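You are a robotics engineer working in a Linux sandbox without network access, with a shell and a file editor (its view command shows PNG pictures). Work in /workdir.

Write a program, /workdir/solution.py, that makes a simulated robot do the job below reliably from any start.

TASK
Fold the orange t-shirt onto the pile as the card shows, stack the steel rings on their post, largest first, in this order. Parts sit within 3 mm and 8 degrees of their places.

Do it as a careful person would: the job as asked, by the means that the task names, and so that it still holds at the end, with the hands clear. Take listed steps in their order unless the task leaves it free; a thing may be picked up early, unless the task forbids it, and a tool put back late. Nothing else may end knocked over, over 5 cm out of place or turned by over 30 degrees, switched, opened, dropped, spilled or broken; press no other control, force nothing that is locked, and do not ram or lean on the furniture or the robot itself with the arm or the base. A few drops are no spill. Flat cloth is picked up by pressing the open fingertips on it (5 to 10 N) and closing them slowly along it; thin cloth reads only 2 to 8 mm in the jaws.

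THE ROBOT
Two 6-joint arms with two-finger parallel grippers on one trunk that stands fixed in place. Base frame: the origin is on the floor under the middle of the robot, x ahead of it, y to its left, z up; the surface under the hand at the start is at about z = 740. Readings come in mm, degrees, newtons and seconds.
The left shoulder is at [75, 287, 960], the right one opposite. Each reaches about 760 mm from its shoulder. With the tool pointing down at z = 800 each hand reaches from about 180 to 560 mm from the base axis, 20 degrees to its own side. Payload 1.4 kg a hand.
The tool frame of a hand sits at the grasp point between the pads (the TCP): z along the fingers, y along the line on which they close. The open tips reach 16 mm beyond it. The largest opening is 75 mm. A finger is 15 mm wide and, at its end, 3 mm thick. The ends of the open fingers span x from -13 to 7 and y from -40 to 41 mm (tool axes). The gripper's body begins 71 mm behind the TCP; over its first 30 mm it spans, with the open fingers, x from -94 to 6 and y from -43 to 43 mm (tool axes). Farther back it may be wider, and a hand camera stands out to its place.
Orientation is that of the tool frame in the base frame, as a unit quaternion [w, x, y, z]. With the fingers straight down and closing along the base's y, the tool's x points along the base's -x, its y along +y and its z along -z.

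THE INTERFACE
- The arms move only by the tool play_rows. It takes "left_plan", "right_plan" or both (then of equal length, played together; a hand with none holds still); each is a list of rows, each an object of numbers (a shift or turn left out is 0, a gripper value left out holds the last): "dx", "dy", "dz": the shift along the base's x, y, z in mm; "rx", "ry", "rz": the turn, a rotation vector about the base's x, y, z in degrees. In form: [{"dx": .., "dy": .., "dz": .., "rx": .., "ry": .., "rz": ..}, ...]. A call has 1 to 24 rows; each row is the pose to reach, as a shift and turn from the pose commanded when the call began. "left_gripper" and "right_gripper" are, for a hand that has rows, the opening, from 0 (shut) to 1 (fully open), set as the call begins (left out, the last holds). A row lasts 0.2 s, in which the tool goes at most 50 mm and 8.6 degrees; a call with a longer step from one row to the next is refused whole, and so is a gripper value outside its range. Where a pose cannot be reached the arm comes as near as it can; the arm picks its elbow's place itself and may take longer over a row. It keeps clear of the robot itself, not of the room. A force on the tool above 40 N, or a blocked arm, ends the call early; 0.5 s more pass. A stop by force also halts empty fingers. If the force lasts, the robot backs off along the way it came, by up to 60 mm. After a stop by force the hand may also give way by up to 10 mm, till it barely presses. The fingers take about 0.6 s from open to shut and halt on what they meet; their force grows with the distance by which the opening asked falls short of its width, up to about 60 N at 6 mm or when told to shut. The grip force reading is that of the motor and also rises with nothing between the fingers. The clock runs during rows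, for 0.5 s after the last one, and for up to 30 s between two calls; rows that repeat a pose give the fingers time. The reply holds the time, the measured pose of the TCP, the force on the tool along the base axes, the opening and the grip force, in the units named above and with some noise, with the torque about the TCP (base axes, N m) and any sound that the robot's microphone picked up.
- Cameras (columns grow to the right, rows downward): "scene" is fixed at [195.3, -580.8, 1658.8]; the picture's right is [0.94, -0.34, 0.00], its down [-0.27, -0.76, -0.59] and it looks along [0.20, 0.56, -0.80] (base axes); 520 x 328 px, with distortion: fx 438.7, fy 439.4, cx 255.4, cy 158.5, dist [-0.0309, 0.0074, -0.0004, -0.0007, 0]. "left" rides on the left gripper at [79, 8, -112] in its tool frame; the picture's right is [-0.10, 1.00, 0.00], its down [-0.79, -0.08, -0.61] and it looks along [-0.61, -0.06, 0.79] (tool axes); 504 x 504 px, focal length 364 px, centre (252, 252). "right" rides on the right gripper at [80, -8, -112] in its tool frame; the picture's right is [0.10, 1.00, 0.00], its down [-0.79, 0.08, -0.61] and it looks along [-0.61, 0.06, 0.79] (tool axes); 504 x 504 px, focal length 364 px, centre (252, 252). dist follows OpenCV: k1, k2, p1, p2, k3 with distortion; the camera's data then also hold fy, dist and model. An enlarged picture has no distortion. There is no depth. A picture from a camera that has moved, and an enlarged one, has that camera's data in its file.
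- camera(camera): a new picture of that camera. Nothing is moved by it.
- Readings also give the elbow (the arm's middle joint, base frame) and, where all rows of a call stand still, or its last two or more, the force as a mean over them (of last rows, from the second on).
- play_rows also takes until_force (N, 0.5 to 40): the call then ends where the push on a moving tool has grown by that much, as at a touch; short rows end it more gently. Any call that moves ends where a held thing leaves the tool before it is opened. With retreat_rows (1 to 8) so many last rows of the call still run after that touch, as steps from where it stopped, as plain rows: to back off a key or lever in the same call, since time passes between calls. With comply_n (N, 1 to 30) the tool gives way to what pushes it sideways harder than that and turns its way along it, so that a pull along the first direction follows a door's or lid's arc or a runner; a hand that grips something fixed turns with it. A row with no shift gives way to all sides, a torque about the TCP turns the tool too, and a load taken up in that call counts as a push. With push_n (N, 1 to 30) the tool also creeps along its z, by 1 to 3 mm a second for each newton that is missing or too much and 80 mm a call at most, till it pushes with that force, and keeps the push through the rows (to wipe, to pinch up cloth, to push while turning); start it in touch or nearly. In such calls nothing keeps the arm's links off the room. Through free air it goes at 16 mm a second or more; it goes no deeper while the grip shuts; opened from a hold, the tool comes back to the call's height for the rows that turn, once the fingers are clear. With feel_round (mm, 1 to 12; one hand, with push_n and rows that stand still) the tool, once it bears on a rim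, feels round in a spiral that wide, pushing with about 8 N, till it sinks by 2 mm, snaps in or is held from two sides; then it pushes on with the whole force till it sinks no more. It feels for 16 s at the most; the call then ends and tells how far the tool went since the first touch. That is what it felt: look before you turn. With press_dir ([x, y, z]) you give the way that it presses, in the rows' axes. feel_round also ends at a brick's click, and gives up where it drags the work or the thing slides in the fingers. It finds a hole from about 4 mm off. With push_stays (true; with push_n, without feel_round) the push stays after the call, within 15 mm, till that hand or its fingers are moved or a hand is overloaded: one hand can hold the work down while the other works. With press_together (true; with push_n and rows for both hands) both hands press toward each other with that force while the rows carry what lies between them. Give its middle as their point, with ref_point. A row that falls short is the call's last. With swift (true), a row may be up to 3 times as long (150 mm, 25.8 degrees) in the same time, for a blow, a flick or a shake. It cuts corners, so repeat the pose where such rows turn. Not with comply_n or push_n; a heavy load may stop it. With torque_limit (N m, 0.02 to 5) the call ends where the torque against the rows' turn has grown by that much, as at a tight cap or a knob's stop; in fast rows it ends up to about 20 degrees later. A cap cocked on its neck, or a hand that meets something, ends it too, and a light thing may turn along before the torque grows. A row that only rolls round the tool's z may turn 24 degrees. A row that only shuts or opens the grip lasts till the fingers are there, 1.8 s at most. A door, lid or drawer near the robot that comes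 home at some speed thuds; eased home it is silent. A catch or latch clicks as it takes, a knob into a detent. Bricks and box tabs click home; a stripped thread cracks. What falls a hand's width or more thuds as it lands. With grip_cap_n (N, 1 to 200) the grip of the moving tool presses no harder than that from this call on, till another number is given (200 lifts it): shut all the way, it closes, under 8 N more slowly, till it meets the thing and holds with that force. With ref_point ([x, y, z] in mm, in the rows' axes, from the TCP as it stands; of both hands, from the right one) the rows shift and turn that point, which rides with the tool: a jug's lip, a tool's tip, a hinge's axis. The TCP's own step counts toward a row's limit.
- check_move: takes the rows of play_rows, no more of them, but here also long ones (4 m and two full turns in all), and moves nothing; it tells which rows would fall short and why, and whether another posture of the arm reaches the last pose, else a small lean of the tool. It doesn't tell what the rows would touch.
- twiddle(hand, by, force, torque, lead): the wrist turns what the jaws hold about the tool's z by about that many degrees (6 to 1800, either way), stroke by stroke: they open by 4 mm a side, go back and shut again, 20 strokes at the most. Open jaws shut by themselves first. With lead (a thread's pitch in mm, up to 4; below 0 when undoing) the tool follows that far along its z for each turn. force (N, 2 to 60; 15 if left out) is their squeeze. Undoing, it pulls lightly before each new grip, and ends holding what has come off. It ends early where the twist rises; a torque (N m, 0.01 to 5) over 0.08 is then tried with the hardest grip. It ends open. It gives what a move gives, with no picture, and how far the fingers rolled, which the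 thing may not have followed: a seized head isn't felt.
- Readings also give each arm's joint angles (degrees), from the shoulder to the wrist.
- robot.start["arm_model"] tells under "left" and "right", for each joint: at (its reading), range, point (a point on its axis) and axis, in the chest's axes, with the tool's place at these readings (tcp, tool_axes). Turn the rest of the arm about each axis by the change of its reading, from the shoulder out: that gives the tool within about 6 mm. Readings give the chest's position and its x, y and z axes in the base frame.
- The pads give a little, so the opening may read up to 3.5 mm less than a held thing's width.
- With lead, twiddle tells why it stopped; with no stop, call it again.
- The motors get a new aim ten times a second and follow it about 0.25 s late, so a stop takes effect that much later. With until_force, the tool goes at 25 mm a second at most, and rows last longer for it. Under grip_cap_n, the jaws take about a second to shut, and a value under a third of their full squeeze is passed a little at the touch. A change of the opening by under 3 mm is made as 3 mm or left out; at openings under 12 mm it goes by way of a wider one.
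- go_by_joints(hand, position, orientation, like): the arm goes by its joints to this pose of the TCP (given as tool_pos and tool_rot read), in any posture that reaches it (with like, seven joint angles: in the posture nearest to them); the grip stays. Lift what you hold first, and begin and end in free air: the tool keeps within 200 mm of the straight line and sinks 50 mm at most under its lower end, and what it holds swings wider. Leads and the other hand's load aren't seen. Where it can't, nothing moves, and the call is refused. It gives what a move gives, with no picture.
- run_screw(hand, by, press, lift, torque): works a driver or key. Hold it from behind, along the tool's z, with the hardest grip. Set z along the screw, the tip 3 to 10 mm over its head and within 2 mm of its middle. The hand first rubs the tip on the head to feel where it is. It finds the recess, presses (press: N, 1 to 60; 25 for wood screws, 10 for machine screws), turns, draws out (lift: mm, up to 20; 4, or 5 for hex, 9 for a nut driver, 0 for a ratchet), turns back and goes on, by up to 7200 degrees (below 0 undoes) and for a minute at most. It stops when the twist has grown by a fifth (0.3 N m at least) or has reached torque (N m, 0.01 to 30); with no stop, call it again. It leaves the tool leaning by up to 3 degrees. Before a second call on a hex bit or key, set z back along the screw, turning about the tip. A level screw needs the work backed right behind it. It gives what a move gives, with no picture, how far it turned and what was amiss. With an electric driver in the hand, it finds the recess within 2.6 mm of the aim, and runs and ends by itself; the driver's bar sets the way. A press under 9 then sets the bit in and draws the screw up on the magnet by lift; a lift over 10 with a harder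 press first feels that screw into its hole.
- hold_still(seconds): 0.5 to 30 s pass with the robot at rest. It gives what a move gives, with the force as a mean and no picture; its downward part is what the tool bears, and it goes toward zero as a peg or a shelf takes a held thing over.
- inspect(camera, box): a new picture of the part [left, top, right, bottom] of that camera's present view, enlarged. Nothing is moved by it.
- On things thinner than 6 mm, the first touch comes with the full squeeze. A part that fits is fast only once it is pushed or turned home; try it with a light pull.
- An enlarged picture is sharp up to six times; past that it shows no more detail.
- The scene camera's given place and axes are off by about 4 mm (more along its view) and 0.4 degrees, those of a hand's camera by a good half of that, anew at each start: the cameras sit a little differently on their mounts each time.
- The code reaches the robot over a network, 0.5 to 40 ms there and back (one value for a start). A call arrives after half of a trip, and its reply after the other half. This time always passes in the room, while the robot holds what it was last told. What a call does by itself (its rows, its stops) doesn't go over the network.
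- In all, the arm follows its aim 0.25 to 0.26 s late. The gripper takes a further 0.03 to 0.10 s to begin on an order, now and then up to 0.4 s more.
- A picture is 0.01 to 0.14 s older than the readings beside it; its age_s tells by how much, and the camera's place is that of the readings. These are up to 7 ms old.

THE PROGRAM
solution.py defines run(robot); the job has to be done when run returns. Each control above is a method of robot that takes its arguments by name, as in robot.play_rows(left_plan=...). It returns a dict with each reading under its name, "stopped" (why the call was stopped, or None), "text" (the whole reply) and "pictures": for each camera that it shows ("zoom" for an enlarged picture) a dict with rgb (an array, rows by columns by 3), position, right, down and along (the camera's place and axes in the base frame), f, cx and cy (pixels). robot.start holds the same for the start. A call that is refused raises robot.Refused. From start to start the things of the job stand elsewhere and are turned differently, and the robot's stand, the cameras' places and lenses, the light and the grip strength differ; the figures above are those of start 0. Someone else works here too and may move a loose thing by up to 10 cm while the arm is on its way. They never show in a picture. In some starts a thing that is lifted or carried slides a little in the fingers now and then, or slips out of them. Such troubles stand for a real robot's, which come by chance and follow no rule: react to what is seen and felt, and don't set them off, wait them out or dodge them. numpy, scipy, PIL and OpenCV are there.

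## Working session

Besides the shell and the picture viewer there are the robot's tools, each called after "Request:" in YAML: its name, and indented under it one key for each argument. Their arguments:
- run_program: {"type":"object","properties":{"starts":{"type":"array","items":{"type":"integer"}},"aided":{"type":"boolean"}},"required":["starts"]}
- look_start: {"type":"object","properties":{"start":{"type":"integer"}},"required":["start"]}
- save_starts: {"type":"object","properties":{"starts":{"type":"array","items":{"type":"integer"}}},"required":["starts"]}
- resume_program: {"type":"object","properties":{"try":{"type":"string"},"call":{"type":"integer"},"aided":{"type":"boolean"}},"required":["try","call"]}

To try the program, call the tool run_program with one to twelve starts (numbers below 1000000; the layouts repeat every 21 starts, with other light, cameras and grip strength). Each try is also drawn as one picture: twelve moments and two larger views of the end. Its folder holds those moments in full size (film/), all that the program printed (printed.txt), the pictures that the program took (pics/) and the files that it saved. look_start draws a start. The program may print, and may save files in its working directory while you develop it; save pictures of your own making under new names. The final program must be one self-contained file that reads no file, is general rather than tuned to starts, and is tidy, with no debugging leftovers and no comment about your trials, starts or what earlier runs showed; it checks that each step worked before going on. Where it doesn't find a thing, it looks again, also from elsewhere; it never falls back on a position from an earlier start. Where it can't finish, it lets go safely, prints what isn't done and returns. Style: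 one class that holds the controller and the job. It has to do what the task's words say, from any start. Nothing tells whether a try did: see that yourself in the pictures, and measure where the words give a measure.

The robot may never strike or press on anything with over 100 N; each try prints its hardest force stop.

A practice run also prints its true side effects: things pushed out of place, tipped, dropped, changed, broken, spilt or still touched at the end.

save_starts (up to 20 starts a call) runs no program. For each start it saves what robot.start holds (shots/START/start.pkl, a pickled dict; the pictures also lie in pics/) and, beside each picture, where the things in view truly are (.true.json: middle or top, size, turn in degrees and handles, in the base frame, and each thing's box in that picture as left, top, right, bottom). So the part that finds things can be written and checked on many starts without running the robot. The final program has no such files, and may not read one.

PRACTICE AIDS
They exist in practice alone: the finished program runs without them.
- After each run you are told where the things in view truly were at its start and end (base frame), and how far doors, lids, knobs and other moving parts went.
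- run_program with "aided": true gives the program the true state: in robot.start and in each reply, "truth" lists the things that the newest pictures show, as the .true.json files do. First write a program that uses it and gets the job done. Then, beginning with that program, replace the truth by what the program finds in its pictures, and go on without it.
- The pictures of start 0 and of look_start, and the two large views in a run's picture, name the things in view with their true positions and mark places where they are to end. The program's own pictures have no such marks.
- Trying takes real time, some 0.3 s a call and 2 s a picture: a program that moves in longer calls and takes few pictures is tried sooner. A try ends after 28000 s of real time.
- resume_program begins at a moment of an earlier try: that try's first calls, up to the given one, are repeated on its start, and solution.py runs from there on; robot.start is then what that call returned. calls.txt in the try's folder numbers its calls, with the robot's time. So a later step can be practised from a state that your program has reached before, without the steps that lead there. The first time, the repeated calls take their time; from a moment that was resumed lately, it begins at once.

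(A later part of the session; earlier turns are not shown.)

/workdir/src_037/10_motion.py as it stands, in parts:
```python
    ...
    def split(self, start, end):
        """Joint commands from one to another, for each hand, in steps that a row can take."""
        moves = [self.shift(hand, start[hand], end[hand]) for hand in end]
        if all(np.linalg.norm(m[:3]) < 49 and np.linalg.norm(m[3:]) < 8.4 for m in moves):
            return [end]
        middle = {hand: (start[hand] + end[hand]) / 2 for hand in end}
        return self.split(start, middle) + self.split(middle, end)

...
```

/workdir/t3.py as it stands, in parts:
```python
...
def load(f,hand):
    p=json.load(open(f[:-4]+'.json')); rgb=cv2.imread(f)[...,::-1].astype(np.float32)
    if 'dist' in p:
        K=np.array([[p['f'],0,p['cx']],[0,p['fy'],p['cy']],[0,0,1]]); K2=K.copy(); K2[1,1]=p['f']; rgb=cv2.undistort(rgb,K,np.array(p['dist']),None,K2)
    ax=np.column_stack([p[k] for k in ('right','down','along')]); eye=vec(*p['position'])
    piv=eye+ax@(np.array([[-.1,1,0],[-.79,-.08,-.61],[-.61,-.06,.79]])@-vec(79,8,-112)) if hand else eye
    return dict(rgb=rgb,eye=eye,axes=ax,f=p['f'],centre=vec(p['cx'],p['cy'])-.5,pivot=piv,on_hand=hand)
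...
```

```bash
cd /workdir && cat dev/base.py dev/c.py; cat st.py mont2.py grid.py
```

```text
# ---------------------------------------------------------------- dev
import os,sys,time,pickle
np.set_printoptions(precision=1, suppress=True, linewidth=170)
A=vec; rv=turn
def quiet(): sys.stdout=open('log.txt','w',buffering=1)
def startno(): return int(os.getcwd().split('start')[1].split('_')[0])
def save(name,rgb): cv2.imwrite(name,np.ascontiguousarray(rgb[...,::-1]))
def proj(pic,P):
    d=np.atleast_2d(P)-pic['position']
    z=d@pic['along']; x=d@pic['right']/z; y=d@pic['down']/z
    if 'dist' in pic:
        k1,k2,p1,p2,k3=pic['dist']; r2=x*x+y*y; g=1+k1*r2+k2*r2**2+k3*r2**3
        x,y=x*g+2*p1*x*y+p2*(r2+2*x*x),y*g+p1*(r2+2*y*y)+2*p2*x*y
    return np.c_[pic['f']*x+pic['cx'],pic.get('fy',pic['f'])*y+pic['cy']]
class Dev(Job):
    n=0; t0=time.time()
    def call(s,name,**a):
        r=Job.call(s,name,**a); s.n+=1
        if r.get('stopped'): print('STOP',s.n,r['stopped'])
        ex={k:v for k,v in r.items() if not k.startswith(('left_','right_','chest','stop','hardest')) and 'joints allow' not in k and 'own' not in k and k not in('clock','text','pictures','truth','arm_model','taken')}
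        if ex: print('NOTE',s.n,str(ex)[:300])
        return r
    def cam(s,c): return s.call('camera',camera=c)['pictures'][c]
    def zoom(s,box,c='scene'): return s.call('inspect',camera=c,box=[int(b) for b in box])['pictures']['zoom']
    def tcp(s,h): return np.array(s.state[h+'_tool_pos'],float)
    def truth(s,name):
        for t in s.state.get('truth',[]):
            if t['name']==name: return t
    def log(s,tag,h='left'):
        st=s.state; p,R=s.pose(h); g,G=s.pose(h,s.goal[h])
        print(f"[{s.n}] {tag} t={st['clock']} rt={time.time()-s.t0:.0f} tip={p} err={p-g} {turn_of(R@G.T)} z={R[:,2].round(2).tolist()} F={st[h+'_force']} o={st[h+'_opening']}",flush=True)
    def check(s,name):
        d={k:v for k,v in s.__dict__.items() if k!='robot'}; d['state']={k:v for k,v in s.state.items() if k!='pictures'}
        pickle.dump(d,open(f'ck_{name}.pkl','wb')); print('CHECK',name,s.n)
    @classmethod
    def resume(c,robot,path):
        s=c.__new__(c); s.__dict__.update(pickle.load(open(path,'rb'))); s.robot=robot; s.state.update(robot.start); return s
class C(Dev):
    k=0; tag=''
    def T(s):
        t=s.truth('orange t-shirt'); s.lastT=t or getattr(s,'lastT',None); return s.lastT
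    def tl(s,pose=None):
        t=s.T(); P=np.array(t['own_corners']+[t['neck']],float)
        if pose is not None: P[:,:2]=s.local(pose,P)
        return (P-[0,0,740]).astype(int).tolist(),'top',t['top_z']-740
    def keep(s,name,view):
        s.k+=1; pickle.dump(dict(view,rgb=view['rgb'].astype(np.uint8),truth=s.state.get('truth'),poses={h:s.pose(h) for h in HANDS},shirt=s.shirt,pile=s.pile),open(f'v{s.k:03d}_{name}.pkl','wb'))
    def look(s,c,box=None):
        v=Job.look(s,c,box); s.keep(s.tag+c,v); return v
    def snapshot(s,name,hands=HANDS):
        ims=[s.cam(h)['rgb'][:330] for h in hands]; save(name+'.png',np.vstack(ims)[::-1,::-1])
    def top(s,view,name,z,xs=(150,710),ys=(0,450),base=740,marks=()):
        im=s.from_above(view,view['rgb'],z,xs,ys)[0].clip(0,255).astype(np.uint8).copy()
        for pose,outline in marks:
            o,ax=s.frame(pose); P=o[:2]+outline@ax[:2,:2].T-[xs[0],ys[0]]; cv2.polylines(im,[np.int32(P[:,::-1])],True,(0,0,255),1)
        im=im[::-1,::-1].copy(); cv2.putText(im,f"top {s.T()['top_z']-base:.0f}",(5,len(im)-8),0,.9,(0,0,255),2); save(name+'.png',im)
    no=0
    def overview(s,y):
        v=Job.overview(s,y); s.top(v,f'o{s.no}',748); print(f'o{s.no}',*s.tl()); s.no+=1; return v
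    def follow_shirt(s):
        v=Job.follow_shirt(s); P=s.local(s.shirt,s.ground(v,s.rim(v),745)); P=P[(P[:,1]<0)&(P[:,1]>-200)]
        print('  shirt',s.shirt,'fold',[int(-P[abs(P[:,0]-u)<8,1].min(initial=0)) for u in (20,140,260,340,400)]); return v
    def measure(s,*a):
        p,z,r=Job.measure(s,*a); P=s.local(p,r); P=P[abs(P[:,1])<190]
        us=np.linspace(-z[0]/2+20,z[0]/2-35,5)
        print('  box',p,z,'ends',np.percentile(P[:,0],(1,99)),'L',[int(P[abs(P[:,0]-u)<8,1].max(initial=0)) for u in us],'R',[int(-P[abs(P[:,0]-u)<8,1].min(initial=0)) for u in us]); return p,z,r
    def fit_part(s,v,outline,pose,spot):
        r=Job.fit_part(s,v,outline,pose,spot); print('  cuff',r if r is None else s.local(pose,r)-spot); return r
    def true_pose(s):
        t=s.T(); c=np.array(t['own_corners']); o=(c[0]+c[1])/2; return A(*o[:2],heading(t['neck']-o))
    def fit_outline(s,*a,**k):
        r=Job.fit_outline(s,*a,**k); print('  outline',r[0],r[1].ravel()); return r
    def take_edge(s,*a):
        r=Job.take_edge(s,*a); s.snapshot(s.tag+'0'); print('  held',r,*s.tl(a[0])); return r
    def left_behind(s,*a):
        r=Job.left_behind(s,*a); print('  behind',a[0],r); return r
    def near_pile(s,yaw):
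        r=Job.near_pile(s,yaw); print('  near',yaw,r if r is None else (s.local(s.tp,r),round(r[2]-s.tp[2],1))); return r
    def sight_pile(s):
        Job.sight_pile(s); print('pile2',s.pile,'true',s.tp,'err',s.local(s.tp,s.pile),round(s.pile[2]-s.tp[2],1))
    def brief(s,tag,hands):
        print(f'  [{s.n}] {tag} t={s.state["clock"]} rt={time.time()-s.t0:.0f}',*[f"| {s.pose(h)[0]} e{s.miss(h)} z{s.pose(h)[1][:2,2].round(1)} Fz{s.state[h+'_force'][2]} o{s.opening(h)}" for h in hands])
    def touch_down(s,t,*a,**k):
        r=Job.touch_down(s,t,*a,**k); s.brief(f'down {list(s.drag.values())}',t); return r
    def pinch(s,t,*a):
        if s.tag in('h','t'): s.snapshot(s.tag+'p')
        r=Job.pinch(s,t,*a); s.brief('shut',t)
        return r
    def corner(s,*a):
        r=Job.corner(s,*a); print('  corner',r,end=''); return r
    def shove(s,*a):
        Job.shove(s,*a); print('  shoved',a); s.brief('up',[a[0]])
    def fold_hem(s,hem,*a):
        s.check('hem'); s.tag='h'; s.ref=hem; r=Job.fold_hem(s,hem,*a); s.tag=''; return r
    def turn_over(s,*a):
        s.check('turn'); s.tag='t'; s.ref=s.tp; s.ref0=a[0]; print('  turn',a); r=Job.turn_over(s,*a); s.tag=''; return r
    def carry(s,*a,**k):
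        r=Job.carry(s,*a,**k); s.brief('carried',HANDS)
        if len(a[0])==3 and k.get('hold') and s.tag=='t': s.nl=getattr(s,'nl','')+'l'; s.snapshot('t'+s.nl); print('  lifted',*s.tl(s.ref0))
        if k.get('hold')==3: s.snapshot('t1'); print('  hang',*s.tl(s.ref))
        return r
    def let_go(s,hands,*a):
        s.brief('laid',hands)
        if len(hands)==2 and s.tag:
            s.snapshot(s.tag+'2'); print('  laid',*s.tl(s.ref))
        Job.let_go(s,hands,*a)
        if len(hands)==2 and s.tag: s.snapshot(s.tag+'3'); print('  freed',*s.tl(s.ref))
    def fold_side(s,side,cuff):
        r=Job.fold_side(s,side,cuff); s.cam('left'); print('  turned',side,r,*s.tl(s.shirt)); return r
    def rect(s,tag):
        s.cam('right'); t=s.T(); print(' ',tag,'top',t['top_z']-782,s.local(s.tp,np.array(t['corners'])).astype(int).tolist(),'neck',s.tl(s.tp)[0][4])
    def smooth(s):
        s.tag='pat'; Job.smooth(s); s.tag=''
    def lies_on_pile(s):
        r=Job.lies_on_pile(s); print('ONPILE',r); s.side_view(); s.__class__=R2; return r
    def pat(s,*a):
        r=Job.pat(s,*a); s.rect(f'pat {a} {r:.0f}'); return r
    def stroke(s,*a):
        s.snapshot('s0',['right']); Job.stroke(s,*a); s.rect('stroked'); s.snapshot('s1',['right'])
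    rn=0
    def over(s,place):
        v=Job.over(s,place)
        if s.tag!='p':
            x,y=s.pile[:2].astype(int); s.top(v,f'res{s.rn}',800,(x-170,x+170),(y-170,y+170),782); s.rn+=1
            t=s.T(); print('RESULT rect',s.local(s.tp,np.array(t['corners'])).astype(int).tolist(),'own',*s.tl(s.tp),'pile',s.tp)
        return v
    rec=[]
    def drive(s,goals,width=None,hold=0,force=FREE):
        q0={h:s.joints(h) for h in goals}; l0=dict(s.load); r=Job.drive(s,goals,width,hold,force)
        for h in goals: s.rec.append(dict(n=s.n,h=h,q0=q0[h],way=np.array(goals[h]),hold=hold,force=s.load[h],before=l0[h],sent=s.sent[h],q=s.joints(h),ok=r,F=s.state[h+'_force'],sag=s.sag(h,goals[h][-1],s.load[h])))
        return r
    def print_in(s,*a):
        r=Job.print_in(s,*a); print('  print',r); return r
    def find_pile(s):
        s.tag='p'; Job.find_pile(s); s.tag=''; print('pile',s.pile,'true',s.tp,'err',s.local(s.tp,s.pile),round(s.pile[2]-s.tp[2],1))
    def call(s,name,**a):
        r=Dev.call(s,name,**a)
        for t in r.get('truth',[]):
            if t['name'].startswith('folded') and t['centre'][2]>765: s.tp=A(*t['centre'][:2],t['yaw']+90)
        return r
    def side_view(s):
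        x,y=s.pile[:2]; s.park('right'); s.travel({'left':(A(x+10,y+200,825),attitude(-90,0,35))},OPEN,hold=1); save('side.png',s.cam('left')['rgb'][60:400][::-1,::-1])
import sys,glob,re,ast,numpy as np
for d in sorted(glob.glob(f'runs/{sys.argv[1]}_start*')):
    L=open(d+'/log.txt').read(); o=eval(L.split('\n')[0])
    g=lambda tag:[(np.array(ast.literal_eval(m[0])),m[1]) for m in re.findall(tag+r'.*?(\[\[.*?\]\]) top ([\d.]+)',L)]
    s=d[-4:]+' '
    t=g('turned')
    if len(t)>1: s+=f"cuffs R{t[-1][0][3][1]:4d} L{-t[-1][0][2][1]:4d} top{t[-1][1][:-2]} | "
    f=g('  freed'); l=g('  laid')
    if f: P=f[0][0]; s+=f"hem R{P[0][0]-P[4][0]:4d} L{P[1][0]-P[4][0]:4d} | "
    m=re.search(r'turn \(array.*?\), np.float64\(([\d.]+)\), np.float64\(([\d.]+)',L)
    if m: s+=f"len {float(m[1]):.0f} w {2*float(m[2]):.0f} "
    for n in (4,5,6):
        x=g(f'\no{n}')
        if x: P=x[0][0]; u=P[4][:2]-(P[2][:2]+P[3][:2])/2; last=P
    h=g('  held')
    if len(h)>1: P=h[1][0]; s+=f"| pinched hem {P[0][0]} {P[1][0]} neck {P[4][0]} "
    h=g('  hang')
    if h: P=h[0][0]; s+=f"| hang z {P[0][2]} {P[1][2]} n {P[4][2]} cuffs {P[2][2]} {P[3][2]} "
    m=re.findall(r'RESULT rect (\[\[.*?\]\]) own (\[\[.*?\]\]) top ([\d.]+)',L)
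    if m:
        R,P=np.array(ast.literal_eval(m[-1][0])),np.array(ast.literal_eval(m[-1][1])); u=np.sort(R[:,0]); v=np.sort(R[:,1])
        s+=f"| fold {u[0]} {u[1]} far {u[2]} {u[3]} v {v[0]} {v[1]} {v[2]} {v[3]} hem {P[0][0]} {P[1][0]} neck {P[4][0]},{P[4][1]} top {float(m[-1][2])-42:.0f}"
    print(s); print('    ',{k:v for k,v in o.items() if k in sys.argv[2].split(',')})
import sys,cv2,numpy as np
# mont2.py run starts names scale
run,sts,names,sc=sys.argv[1],sys.argv[2].split(','),sys.argv[3].split(','),float(sys.argv[4])
rows=[]
for s in sts:
    r=[]
    for n in names:
        im=cv2.imread(f'runs/{run}_start{s}/{n}.png')
        if im is None: im=np.zeros((660,504,3),np.uint8)
        if len(sys.argv)>5: im=im[:330] if sys.argv[5]=='a' else im[330:]
        im=cv2.resize(im,None,fx=sc,fy=sc,interpolation=cv2.INTER_AREA); cv2.putText(im,s+' '+n,(3,14),0,.45,(0,255,0),1); r.append(im)
    H=max(i.shape[0] for i in r); rows.append(np.hstack([np.pad(i,((0,H-i.shape[0]),(0,0),(0,0))) for i in r]))
W=max(i.shape[1] for i in rows)
cv2.imwrite('pics/m.png',np.vstack([np.pad(i,((0,0),(0,W-i.shape[1]),(0,0))) for i in rows]))
import sys,glob,cv2,numpy as np,re
# grid.py runprefix names(,) cols scale
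ds=sorted(glob.glob(f'runs/{sys.argv[1]}*'),key=lambda d:(d.split('_')[0],int(re.search(r'start(\d+)',d).group(1)))); ims=[]; sc=float(sys.argv[4]); cols=int(sys.argv[3])
for d in ds:
    for n in sys.argv[2].split(','):
        for f in sorted(glob.glob(f'{d}/{n}.png')):
            im=cv2.resize(cv2.imread(f),None,fx=sc,fy=sc,interpolation=cv2.INTER_AREA)
            cv2.putText(im,d[5:].replace('start','')+' '+f.split('/')[-1][:-4],(3,14),0,.45,(0,255,0),1); ims.append(im)
H=max(i.shape[0] for i in ims); W=max(i.shape[1] for i in ims)
ims=[np.pad(i,((0,H-i.shape[0]),(0,W-i.shape[1]),(0,0))) for i in ims]
while len(ims)%cols: ims.append(ims[0]*0)
cv2.imwrite('pics/m.png',np.vstack([np.hstack(ims[i:i+cols]) for i in range(0,len(ims),cols)]))
```

```bash
cd /workdir && sed -n 186,215p runs/037_start3092/log.txt | cut -c1-260; ls runs/037_start3092/ | head -100 | tr '\n' ' '; cat runs/037_start3092/printed.txt | tail -20 | cut -c1-400
```

```text
  plate [476.1 -82.2 747.1] [1.1 0.2] 0.74
  ring v69 [476.8 -82.7 777.1] [-0.5  3.1] 0.8 true [array([479., -82., 778.,   0.])]
[316] STACKED (40.0, 24.0) True t=479.5 rt=2246 tip=[485.7 -83.1 865.3] err=[8.2 1.6 5.3] [ 0.4 -1.2 -0.2] z=[0.02, 0.01, -1.0] F=[0.7, 0.4, -0.6] o=75.1
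PICK 31.0 [ 661. -267.  746.] right 38 -40
  ring v70 [ 672.8 -276.1  739.8] [-0.8  3.4] 0.92 true [array([ 671., -268.,  746.,    0.])]
  ring v71 [ 670.8 -288.9  740.9] [2.4 0.4] 0.31 true [array([ 710., -321.,  746.,    0.])]
[321] picked None t=492.4 rt=2272 tip=[ 663.  -261.4  864.3] err=[5.9 2.8 4.3] [ 0.1 -0.8 -0. ] z=[0.5, -0.37, -0.78] F=[-0.5, -0.1, -1.7] o=53.1
survey (array([476.5, -83.9, 746. ]), 1.327331304550171) [(31, [715, -334], 1.01)]
PICK 31.0 [ 715. -334.  746.] right 46 0
  ring v74 [ 728.7 -382.7  743. ] [ 5.6 -4.2] 0.45 true [array([ 725., -341.,  746.,    0.])]
[327] picked None t=514.1 rt=2326 tip=[ 597.  -326.8  866.5] err=[ 0.1  1.  -1.3] [-0.6  0.3  0.2] z=[0.71, -0.04, -0.7] F=[0.8, -0.1, 0.3] o=52.8
survey (array([476.5, -83.9, 746. ]), 1.327331304550171) [(31, [712, -334], 1.05)]
PICK 31.0 [ 712. -334.  746.] right 46 0
  ring v78 [ 724.2 -378.7  743.2] [ 6.7 -8.2] 0.51 true [array([ 725., -341.,  746.,    0.])]
  ring v79 [ 719.8 -377.5  740.8] [-0.9 -3.3] 0.14 true [array([ 725., -341.,  746.,    0.])]
[339] picked None t=553.5 rt=2402 tip=[ 698.5 -375.4  863.1] err=[1.4 1.9 3.1] [-0.5 -0.2  0.4] z=[0.72, -0.04, -0.69] F=[-2.5, -0.1, -2.3] o=53.1
survey (array([476.5, -83.9, 746. ]), 1.327331304550171) [(31, [722, -341], 0.98)]
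PICK 31.0 [ 722. -341.  746.] right 46 0
  ring v82 [ 735.4 -384.5  734.2] [ 0.7 -5.7] 0.54 true [array([ 725., -341.,  746.,    0.])]
PICK 31.0 [ 735.4 -384.5  734.2] right 52 0
  ring v83 [ 751.9 -425.3  745.9] [ 6.2 -4.5] 0.42 true [array([ 725., -341.,  746.,    0.])]
[347] picked None t=583.7 rt=2460 tip=[ 592.2 -364.7  867.3] err=[ 2.8  1.5 -1.5] [-0.   0.4 -0.4] z=[0.78, -0.1, -0.62] F=[3.7, -0.3, -0.5] o=53.1
survey (array([476.5, -83.9, 746. ]), 1.327331304550171) [(31, [710, -333], 1.03)]
PICK 31.0 [ 710. -333.  746.] right 46 0
  ring v87 [ 725.3 -378.8  743.2] [ 6.9 -8.5] 0.51 true [array([ 725., -341.,  746.,    0.])]
  ring v88 [ 710.4 -359.1  741.8] [0.4 1.6] 0.15 true [array([ 725., -341.,  746.,    0.])]
[359] picked None t=623.4 rt=2532 tip=[ 702.2 -375.6  863.5] err=[4.  1.8 3.5] [-0.5 -0.9  0.3] z=[0.73, -0.04, -0.68] F=[0.5, -0.3, -0.9] o=53.4
survey (array([476.5, -83.9, 746. ]), 1.327331304550171) [(31, [718, -339], 1.01)]
PICK 31.0 [ 718. -339.  746.] right 46 0
  ring v91 [ 726.  -382.9  740.4] [ 5.6 -5.3] 0.48 true [array([ 725., -341.,  746.,    0.])]
calls.txt ck_hem.pkl ck_turn.pkl film film.png h0.png h2.png h3.png hp.png log.txt o0.png o1.png o2.png o3.png o4.png o5.png pics printed.txt res0.png s0.png s1.png side.png solution.py t0.png t1.png t2.png t3.png tl.png tp.png v001_pright.pkl v002_pright.pkl v003_scene.pkl v004_left.pkl v005_left.pkl v006_left.pkl v007_left.pkl v008_left.pkl v009_left.pkl v010_left.pkl v011_hleft.pkl v012_hright.pkl v013_hleft.pkl v014_hright.pkl v015_hleft.pkl v016_hright.pkl v017_left.pkl v018_left.pkl v019_right.pkl v020_right.pkl v021_tleft.pkl v022_tright.pkl v023_tleft.pkl v024_tright.pkl v025_tleft.pkl v026_tright.pkl v027_right.pkl v028_right.pkl v029_right.pkl v030_right.pkl v031_right.pkl v032_zoom.pkl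 v033_right.pkl v034_right.pkl v035_zoom.pkl v036_zoom.pkl v037_zoom.pkl v038_zoom.pkl v039_zoom.pkl v040_zoom.pkl v041_zoom.pkl v042_zoom.pkl v043_zoom.pkl v044_zoom.pkl v045_zoom.pkl v046_zoom.pkl v047_zoom.pkl v048_right.pkl v049_right.pkl v050_right.pkl v051_right.pkl v052_zoom.pkl v053_zoom.pkl v054_zoom.pkl v055_zoom.pkl v056_zoom.pkl v057_zoom.pkl v058_zoom.pkl v059_zoom.pkl v060_right.pkl v061_right.pkl v062_right.pkl v063_right.pkl v064_zoom.pkl v065_zoom.pkl v066_zoom.pkl v067_zoom.pkl v068_zoom.pkl v069_zoom.pkl v070_right.pkl v071_right.pkl 
```

```bash
cd /workdir && cat > vv.py <<'E'
import sys,pickle,glob,cv2,numpy as np
d=sys.argv[1]; ims=[]
for k in sys.argv[2].split(','):
    f=glob.glob(f'runs/{d}/v{int(k):03d}_*.pkl')[0]; v=pickle.load(open(f,'rb')); im=np.ascontiguousarray(v['rgb'][...,::-1]); im=cv2.resize(im,(504,504)); cv2.putText(im,k,(5,20),0,.7,(0,255,0),2); ims.append(im)
c=int(sys.argv[3]) if len(sys.argv)>3 else 3
while len(ims)%c: ims.append(ims[0]*0)
cv2.imwrite('pics/m.png',np.vstack([np.hstack(ims[i:i+c]) for i in range(0,len(ims),c)]))
E
python3 vv.py 037_start3092 70,71,73,74,78,82; grep -n -E "^3(1[5-9]|2[0-2])" runs/037_start3092/calls.txt | cut -c1-200
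```

```text
315:315 478.3 s inspect
316:316 479.5 s play_rows
317:317 488.3 s play_rows
318:318 488.3 s camera
319:319 490.6 s play_rows
320:320 490.7 s camera
321:321 492.4 s play_rows
322:322 495.0 s play_rows
```

View /workdir/pics/m.png

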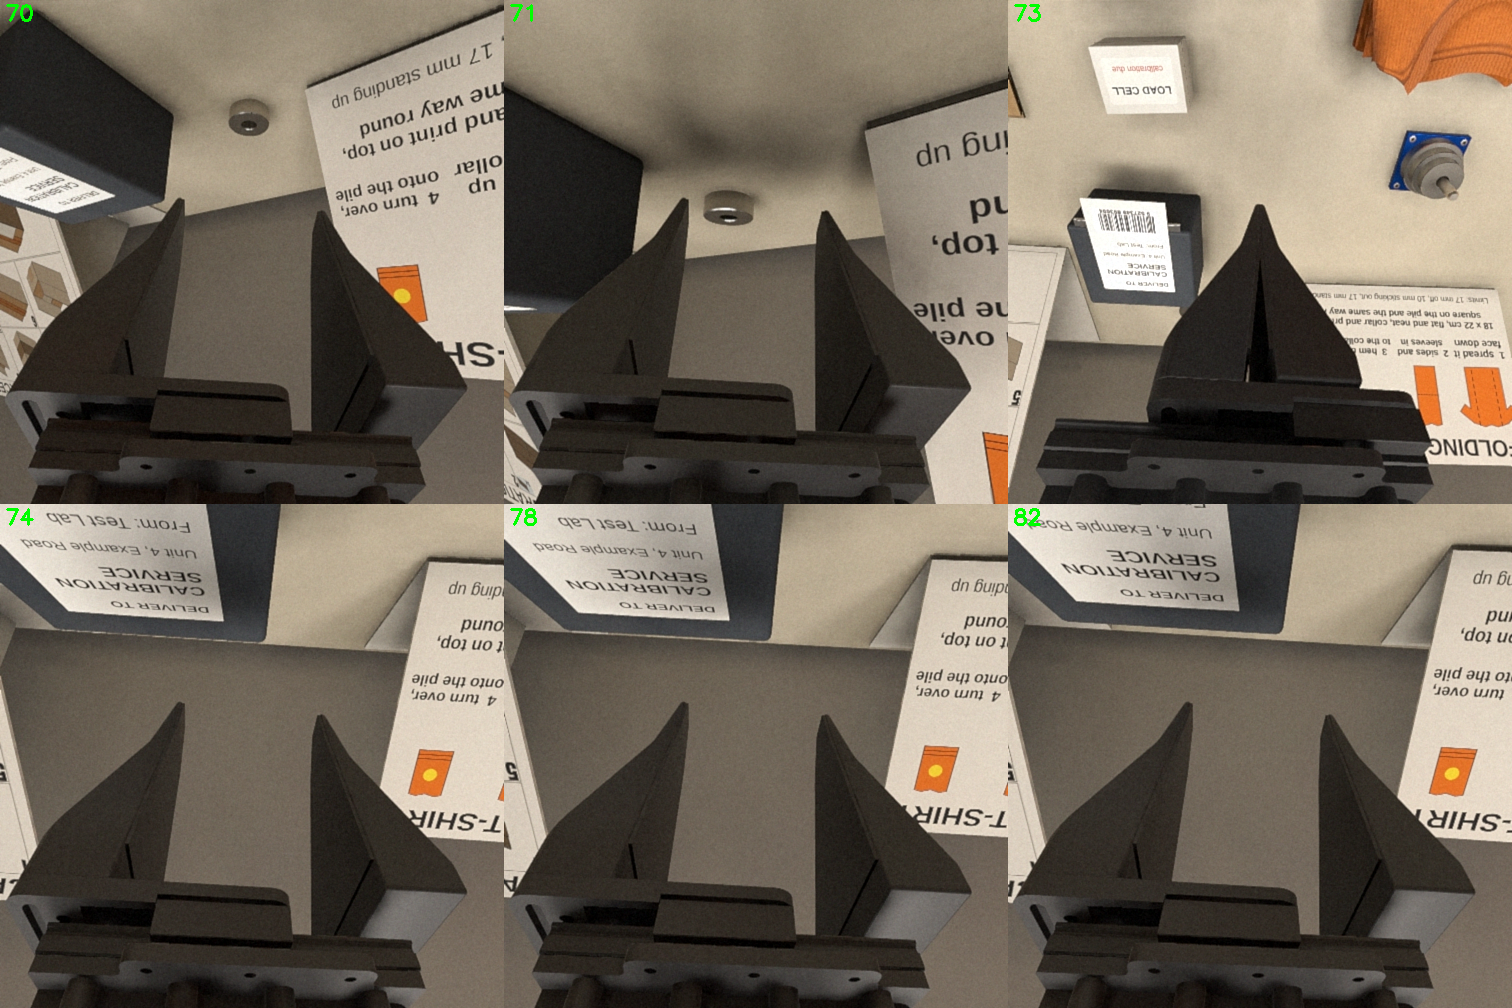

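```bash
cd /workdir && for d in runs/037_start*; do echo == $d; awk '/  turn \(/{f=1} f' $d/log.txt | grep -E "turn \(|  held|hang|  laid \[|freed|pat \(|stroked" | sed -E 's/np.float64//g; s/array//g' | cut -c1-200; done | head -120
```

```text
== runs/037_start3027
  turn (([286.6, 200.2,   3.5]), (232.7443369276133), (90.89881717739706))
  held {'left': ([102.2,  62.9,   1.3]), 'right': ([ 90.4, -64.1,   0.6])} [[97, 52, 22], [80, -55, 29], [118, 43, 12], [119, -58, 4], [67, 5, 9]] top 50.0
  hang [[-135, 56, 250], [-143, -61, 272], [-118, 42, 218], [-125, -59, 214], [-160, 5, 243]] top 292.0
  laid [[104, 47, 60], [88, -57, 46], [20, 32, 49], [31, -64, 63], [98, -11, 85]] top 99.0
  freed [[103, 46, 58], [88, -57, 46], [20, 32, 49], [31, -64, 63], [110, -14, 43]] top 79.0
  pat (-25,) 10 top 33.0 [[-93, -98], [101, -96], [113, 80], [-74, 86]] neck [110, -14, 43]
  stroked top 33.0 [[-92, -98], [104, -97], [114, 79], [-73, 86]] neck [113, -16, 41]
  pat (65,) 10 top 33.0 [[-73, 85], [-92, -98], [106, -92], [114, 78]] neck [114, -15, 40]
  pat (-88,) 8 top 32.0 [[-93, -97], [106, -93], [114, 78], [-77, 81]] neck [114, -15, 40]
== runs/037_start3064
  turn (([279.9, 227.7, -10.2]), (234.89033786235825), (88.5445859077865))
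  held {'left': ([108.5,  57.4,   3.5]), 'right': ([101.5, -44.7,   8.5])} [[99, 67, 46], [96, -51, 44], [130, 62, 7], [119, -63, 3], [81, 1, 4]] top 53.0
  hang [[-146, 71, 262], [-138, -44, 276], [-130, 50, 201], [-127, -70, 222], [-154, -7, 223]] top 290.0
  laid [[89, 42, 62], [93, -35, 50], [4, 52, 52], [21, -60, 56], [94, 1, 63]] top 96.0
  freed [[89, 42, 62], [93, -35, 50], [4, 52, 52], [21, -60, 56], [94, 1, 63]] top 96.0
  pat (-25,) 7 top 49.0 [[-92, 66], [-76, -107], [106, -69], [88, 84]] neck [93, 2, 60]
  stroked top 39.0 [[-93, 61], [-84, -100], [108, -71], [89, 84]] neck [97, 3, 51]
  pat (65,) 6 top 39.0 [[-94, 61], [-75, -107], [108, -71], [85, 87]] neck [97, 4, 51]
  pat (-88,) 6 top 35.0 [[-92, 64], [-76, -106], [108, -71], [86, 88]] neck [98, 4, 51]
== runs/037_start3070
  turn (([282.8, 229.6,  -8.2]), (240.31561861359467), (86.60517087404935))
  held {'left': ([111.5,  63. ,   2.9]), 'right': ([100.2, -48.9,  13.4])} [[110, 63, 35], [101, -51, 29], [119, 73, 4], [129, -58, 3], [69, 3, 9]] top 49.0
  hang [[-128, 76, 248], [-140, -39, 256], [-123, 79, 214], [-130, -48, 208], [-171, 11, 215]] top 266.0
  laid [[80, 48, 50], [73, -44, 46], [36, 68, 49], [19, -52, 58], [99, 6, 52]] top 84.0
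  freed [[80, 48, 50], [73, -44, 46], [36, 68, 49], [19, -52, 57], [99, 6, 53]] top 84.0
  pat (-25,) 8 top 41.0 [[-95, 90], [-93, -75], [91, -73], [93, 90]] neck [99, 7, 50]
  stroked top 39.0 [[-90, 89], [-92, -76], [101, -77], [106, 85]] neck [107, 8, 44]
  pat (65,) 8 top 38.0 [[-91, 89], [-93, -75], [101, -78], [106, 85]] neck [108, 7, 45]
  pat (-88,) 6 top 33.0 [[-92, 88], [-96, -74], [101, -78], [106, 86]] neck [108, 8, 45]
== runs/037_start3092
  turn (([286. , 204.1,  -7.9]), (228.70677520602902), (89.44487427683381))
  held {'left': ([87.5, 62.5,  0.9]), 'right': ([ 89.5, -59.9,   1.9])} [[82, 69, 46], [81, -63, 33], [104, 46, 5], [114, -58, 5], [66, 3, 4]] top 48.0
  hang [[-141, 53, 281], [-134, -76, 274], [-133, 34, 225], [-126, -73, 211], [-153, -13, 236]] top 288.0
  laid [[93, 48, 50], [85, -66, 53], [7, 39, 63], [8, -66, 70], [91, -13, 66]] top 90.0
  freed [[93, 48, 50], [85, -66, 53], [7, 39, 63], [8, -66, 70], [91, -12, 66]] top 90.0
  pat (-25,) 11 top 46.0 [[-87, 78], [-90, -97], [88, -90], [96, 78]] neck [92, -12, 66]
  stroked top 38.0 [[-86, 78], [-90, -97], [89, -91], [97, 78]] neck [96, -8, 55]
  pat (65,) 8 top 38.0 [[-86, 78], [-89, -97], [90, -90], [97, 79]] neck [96, -8, 57]
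  pat (-88,) 8 top 38.0 [[-89, 77], [-91, -95], [90, -90], [97, 79]] neck [95, -6, 57]
== runs/037_start3116
  turn (([280.7, 222. ,  -3.6]), (242.40290398163285), (83.96503090878593))
  held {'left': ([118.3,  55.9,   4.1]), 'right': ([ 97. , -33.5,  12.9])} [[114, 65, 49], [97, -50, 35], [120, 70, 13], [102, -38, 3], [82, 11, 18]] top 61.0
  hang [[-130, 62, 263], [-137, -57, 258], [-127, 68, 227], [-135, -45, 225], [-159, 3, 203]] top 275.0
  laid [[99, 45, 49], [84, -61, 50], [49, 65, 50], [38, -46, 57], [97, -1, 71]] top 104.0
  freed [[99, 45, 49], [84, -61, 49], [49, 65, 50], [38, -46, 58], [105, 4, 52]] top 87.0
  pat (-25,) 7 top 42.0 [[-90, 74], [-74, -77], [105, -71], [97, 78]] neck [105, 4, 51]
  stroked top 54.0 [[-66, 73], [-50, -66], [121, -80], [122, 75]] neck [122, 5, 14]
  pat (65,) 6 top 53.0 [[-66, 73], [-50, -66], [120, -80], [122, 75]] neck [122, 5, 14]
  pat (-88,) -8 top 41.0 [[-68, 69], [-52, -69], [122, -77], [121, 76]] neck [121, 7, 14]
== runs/037_start3129
  turn (([278.8, 194.2,   4.4]), (245.55414189255848), (87.28932499949651))
  held {'left': ([121.3,  58.9,   2.4]), 'right': ([100.8, -65.4,   6.9])} [[115, 69, 38], [98, -83, 31], [129, 52, 5], [118, -65, 3], [71, 12, 4]] top 48.0
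  hang [[-130, 86, 263], [-145, -71, 269], [-126, 65, 224], [-133, -53, 223], [-168, 25, 233]] top 272.0
  laid [[97, 45, 49], [74, -77, 53], [12, 53, 64], [14, -62, 64], [91, 0, 46]] top 91.0
  freed [[97, 45, 49], [74, -77, 53], [12, 53, 64], [14, -62, 64], [94, -1, 46]] top 82.0
  pat (-25,) 10 top 36.0 [[-93, -77], [61, -102], [116, 70], [-81, 101]] neck [98, -1, 48]
  stroked top 36.0 [[-93, -77], [61, -103], [119, 73], [-80, 101]] neck [101, -2, 45]
  pat (65,) 7 top 36.0 [[-91, -77], [63, -103], [119, 72], [-79, 101]] neck [102, -2, 45]
  pat (-88,) 5 top 34.0 [[-91, -76], [62, -103], [120, 73], [-80, 100]] neck [102, -2, 45]
== runs/037_start3157
  turn (([282.9, 210.1,   2.5]), (228.1189295512546), (85.44829552740923))
  held {'left': ([101.2,  54. ,   1. ]), 'right': ([ 84.8, -28.1,  10.4])} [[94, 69, 32], [83, -45, 33], [117, 40, 9], [113, -59, 4], [78, 3, 3]] top 49.0
  hang [[-138, 58, 265], [-134, -59, 268], [-123, 35, 212], [-117, -67, 211], [-144, -9, 235]] top 281.0
  laid [[87, 67, 50], [90, -37, 56], [-8, 51, 51], [17, -57, 62], [98, 6, 63]] top 92.0
  freed [[88, 68, 50], [90, -37, 56], [-8, 51, 51], [17, -57, 62], [97, 6, 60]] top 84.0
  pat (-25,) 8 top 40.0 [[-96, 86], [-80, -91], [91, -64], [89, 87]] neck [97, 7, 58]
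  stroked top 41.0 [[-92, 86], [-78, -90], [99, -66], [99, 92]] neck [102, 8, 53]
  pat (65,) 7 top 40.0 [[-92, 86], [-79, -90], [99, -67], [99, 93]] neck [104, 7, 56]
  pat (-88,) 5 top 35.0 [[-96, 83], [-80, -90], [99, -65], [92, 96]] neck [101, 11, 53]
== runs/037_start3182
  turn (([298.6, 219.4,  -8.4]), (235.38825485162528), (89.02471031696408))
  held {'left': ([104.3,  60.5,   4. ]), 'right': ([ 90.4, -47.1,  12.7])} [[100, 63, 37], [90, -58, 24], [103, 32, 14], [104, -40, 3], [71, 2, 11]] top 53.0
  hang [[-142, 58, 262], [-129, -53, 260], [-135, 16, 236], [-121, -47, 221], [-164, -9, 230]] top 281.0
  laid [[89, 55, 51], [70, -50, 47], [33, 22, 60], [19, -46, 62], [84, 0, 61]] top 90.0
  freed [[89, 55, 51], [70, -50, 47], [33, 22, 60], [19, -45, 62], [84, 0, 61]] top 90.0
  pat (-25,) 10 top 38.0 [[-90, 78], [-83, -93], [91, -76], [91, 84]] neck [85, 4, 56]
  stroked top 37.0 [[-90, 78], [-83, -93], [93, -78], [91, 83]] neck [88, 7, 48]
  pat (65,) 7 top 37.0 [[-90, 78], [-83, -93], [93, -79], [92, 84]] neck [91, 6, 48]
  pat (-88,) 8 top 36.0 [[-91, 80], [-84, -93], [93, -79], [92, 84]] neck [91, 6, 48]
== runs/037_start3205
  turn (([281.3, 208.5,  -7. ]), (239.38506231565134), (87.89081530117804))
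  held {'left': ([114.7,  59.2,   2.4]), 'right': ([103.1, -39.6,   8.2])} [[107, 64, 31], [101, -58, 33], [138, 63, 8], [107, -17, 12], [66, 5, 18]] top 47.0
  hang [[-142, 49, 260], [-132, -71, 261], [-123, 45, 209], [-128, -31, 231], [-177, -16, 250]] top 277.0
  laid [[85, 45, 57], [73, -67, 47], [1, 50, 52], [33, -28, 57], [74, 7, 61]] top 90.0
  freed [[85, 45, 57], [73, -67, 47], [1, 50, 52], [33, -28, 57], [74, 7, 61]] top 90.0
  pat (-25,) 9 top 46.0 [[-97, 57], [-62, -107], [84, -89], [81, 82]] neck [74, 7, 60]
  stroked top 39.0 [[-83, 64], [-60, -105], [109, -80], [84, 84]] neck [78, -6, 54]
  pat (65,) 6 top 39.0 [[-82, 65], [-59, -105], [110, -79], [84, 84]] neck [78, -6, 54]
  pat (-88,) 5 top 38.0 [[-83, 65], [-63, -103], [110, -79], [84, 84]] neck [79, -6, 54]
== runs/037_start3229
  turn (([274.4, 204.1,  -0.3]), (237.95424096958737), (94.00424593185079))
  held {'left': ([117. ,  64.3,   4.9]), 'right': ([102.9, -54.3,   7.3])} [[116, 61, 14], [94, -60, 30], [135, 70, 4], [153, 19, 13], [70, 18, 7]] top 46.0
  hang [[-121, 72, 234], [-144, -51, 265], [-107, 75, 212], [-115, 25, 190], [-161, 22, 214]] top 282.0
  laid [[88, 52, 61], [82, -53, 47], [26, 67, 51], [-4, 19, 65], [95, 7, 47]] top 91.0
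  freed [[88, 52, 61], [82, -53, 47], [26, 67, 51], [-4, 19, 65], [95, 7, 46]] top 91.0
  pat (-25,) 9 top 48.0 [[-84, 88], [-94, -78], [89, -95], [91, 101]] neck [97, 8, 46]
  stroked top 40.0 [[-84, 88], [-93, -78], [90, -95], [91, 101]] neck [102, 10, 44]
  pat (65,) 5 top 41.0 [[-84, 88], [-93, -78], [89, -94], [90, 102]] neck [103, 11, 44]
  pat (-88,) 7 top 37.0 [[-84, 88], [-95, -77], [90, -94], [90, 102]] neck [103, 11, 44]
== runs/037_start3252
  turn (([282.4, 207. ,  -8.2]), (240.54209671352226), (88.37012336526777))
  held {'left': ([114.3,  61.3,   4.5]), 'right': ([117.6, -66.5,   1.9])} [[107, 64, 41], [106, -59, 31], [130, 70, 4], [135, -63, 4], [81, 10, 11]] top 46.0
  hang [[-128, 60, 262], [-142, -65, 267], [-112, 66, 215], [-128, -66, 215], [-158, 5, 219]] top 281.0
  laid [[89, 52, 48], [81, -69, 47], [32, 59, 57], [12, -69, 62], [102, -1, 45]] top 87.0
  freed [[89, 52, 48], [81, -69, 47], [32, 59, 57], [12, -69, 62], [102, -1, 45]] top 87.0
  pat (-25,) 15 top 42.0 [[-71, -91], [89, -96], [92, 92], [-77, 78]] neck [102, -1, 44]
  stroked top 41.0 [[-70, -90], [89, -96], [92, 92], [-77, 78]] neck [105, 1, 43]
  pat (65,) 11 top 40.0 [[-68, -91], [90, -97], [91, 92], [-78, 78]] neck [107, 4, 43]
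  pat (-88,) 8 top 37.0 [[-70, -88], [90, -97], [91, 92], [-79, 77]] neck [107, 4, 43]
== runs/037_start3256
  turn (([285.7, 233.3,  -9.3]), (250.30278303671048), (84.15789233352889))
  held {'left': ([115.8,  56. ,   4.3]), 'right': ([ 88.5, -40.9,  15.5])} [[115, 45, 21], [94, -60, 27], [124, 62, 4], [108, -72, 2], [69, 12, 5]] top 44.0
  hang [[-131, 45, 254], [-129, -59, 260], [-125, 63, 231], [-124, -68, 220], [-163, 6, 226]] top 271.0
  laid [[65, 42, 52], [73, -54, 48], [29, 64, 50], [22, -62, 63], [94, 19, 60]] top 96.0
  freed [[65, 42, 52], [72, -54, 48], [29, 64, 50], [22, -62, 63], [87, 14, 43]] top 85.0
  pat (-25,) 11 top 43.0 [[-90, 85], [-95, -55], [102, -65], [106, 82]] neck [87, 14, 43]
  stroked top 43.0 [[-90, 85], [-94, -55], [103, -66], [109, 78]] neck [87, 14, 43]
  pat (65,) 6 top 43.0 [[-90, 85], [-94, -55], [105, -69], [110, 78]] neck [88, 14, 43]
  pat (-88,) 9 top 39.0 [[-90, 85], [-98, -52], [105, -69], [110, 78]] neck [88, 14, 43]
```

```bash
cd /workdir && python3 grid.py 037 res0 4 1.1
```

```text
(no output)
```

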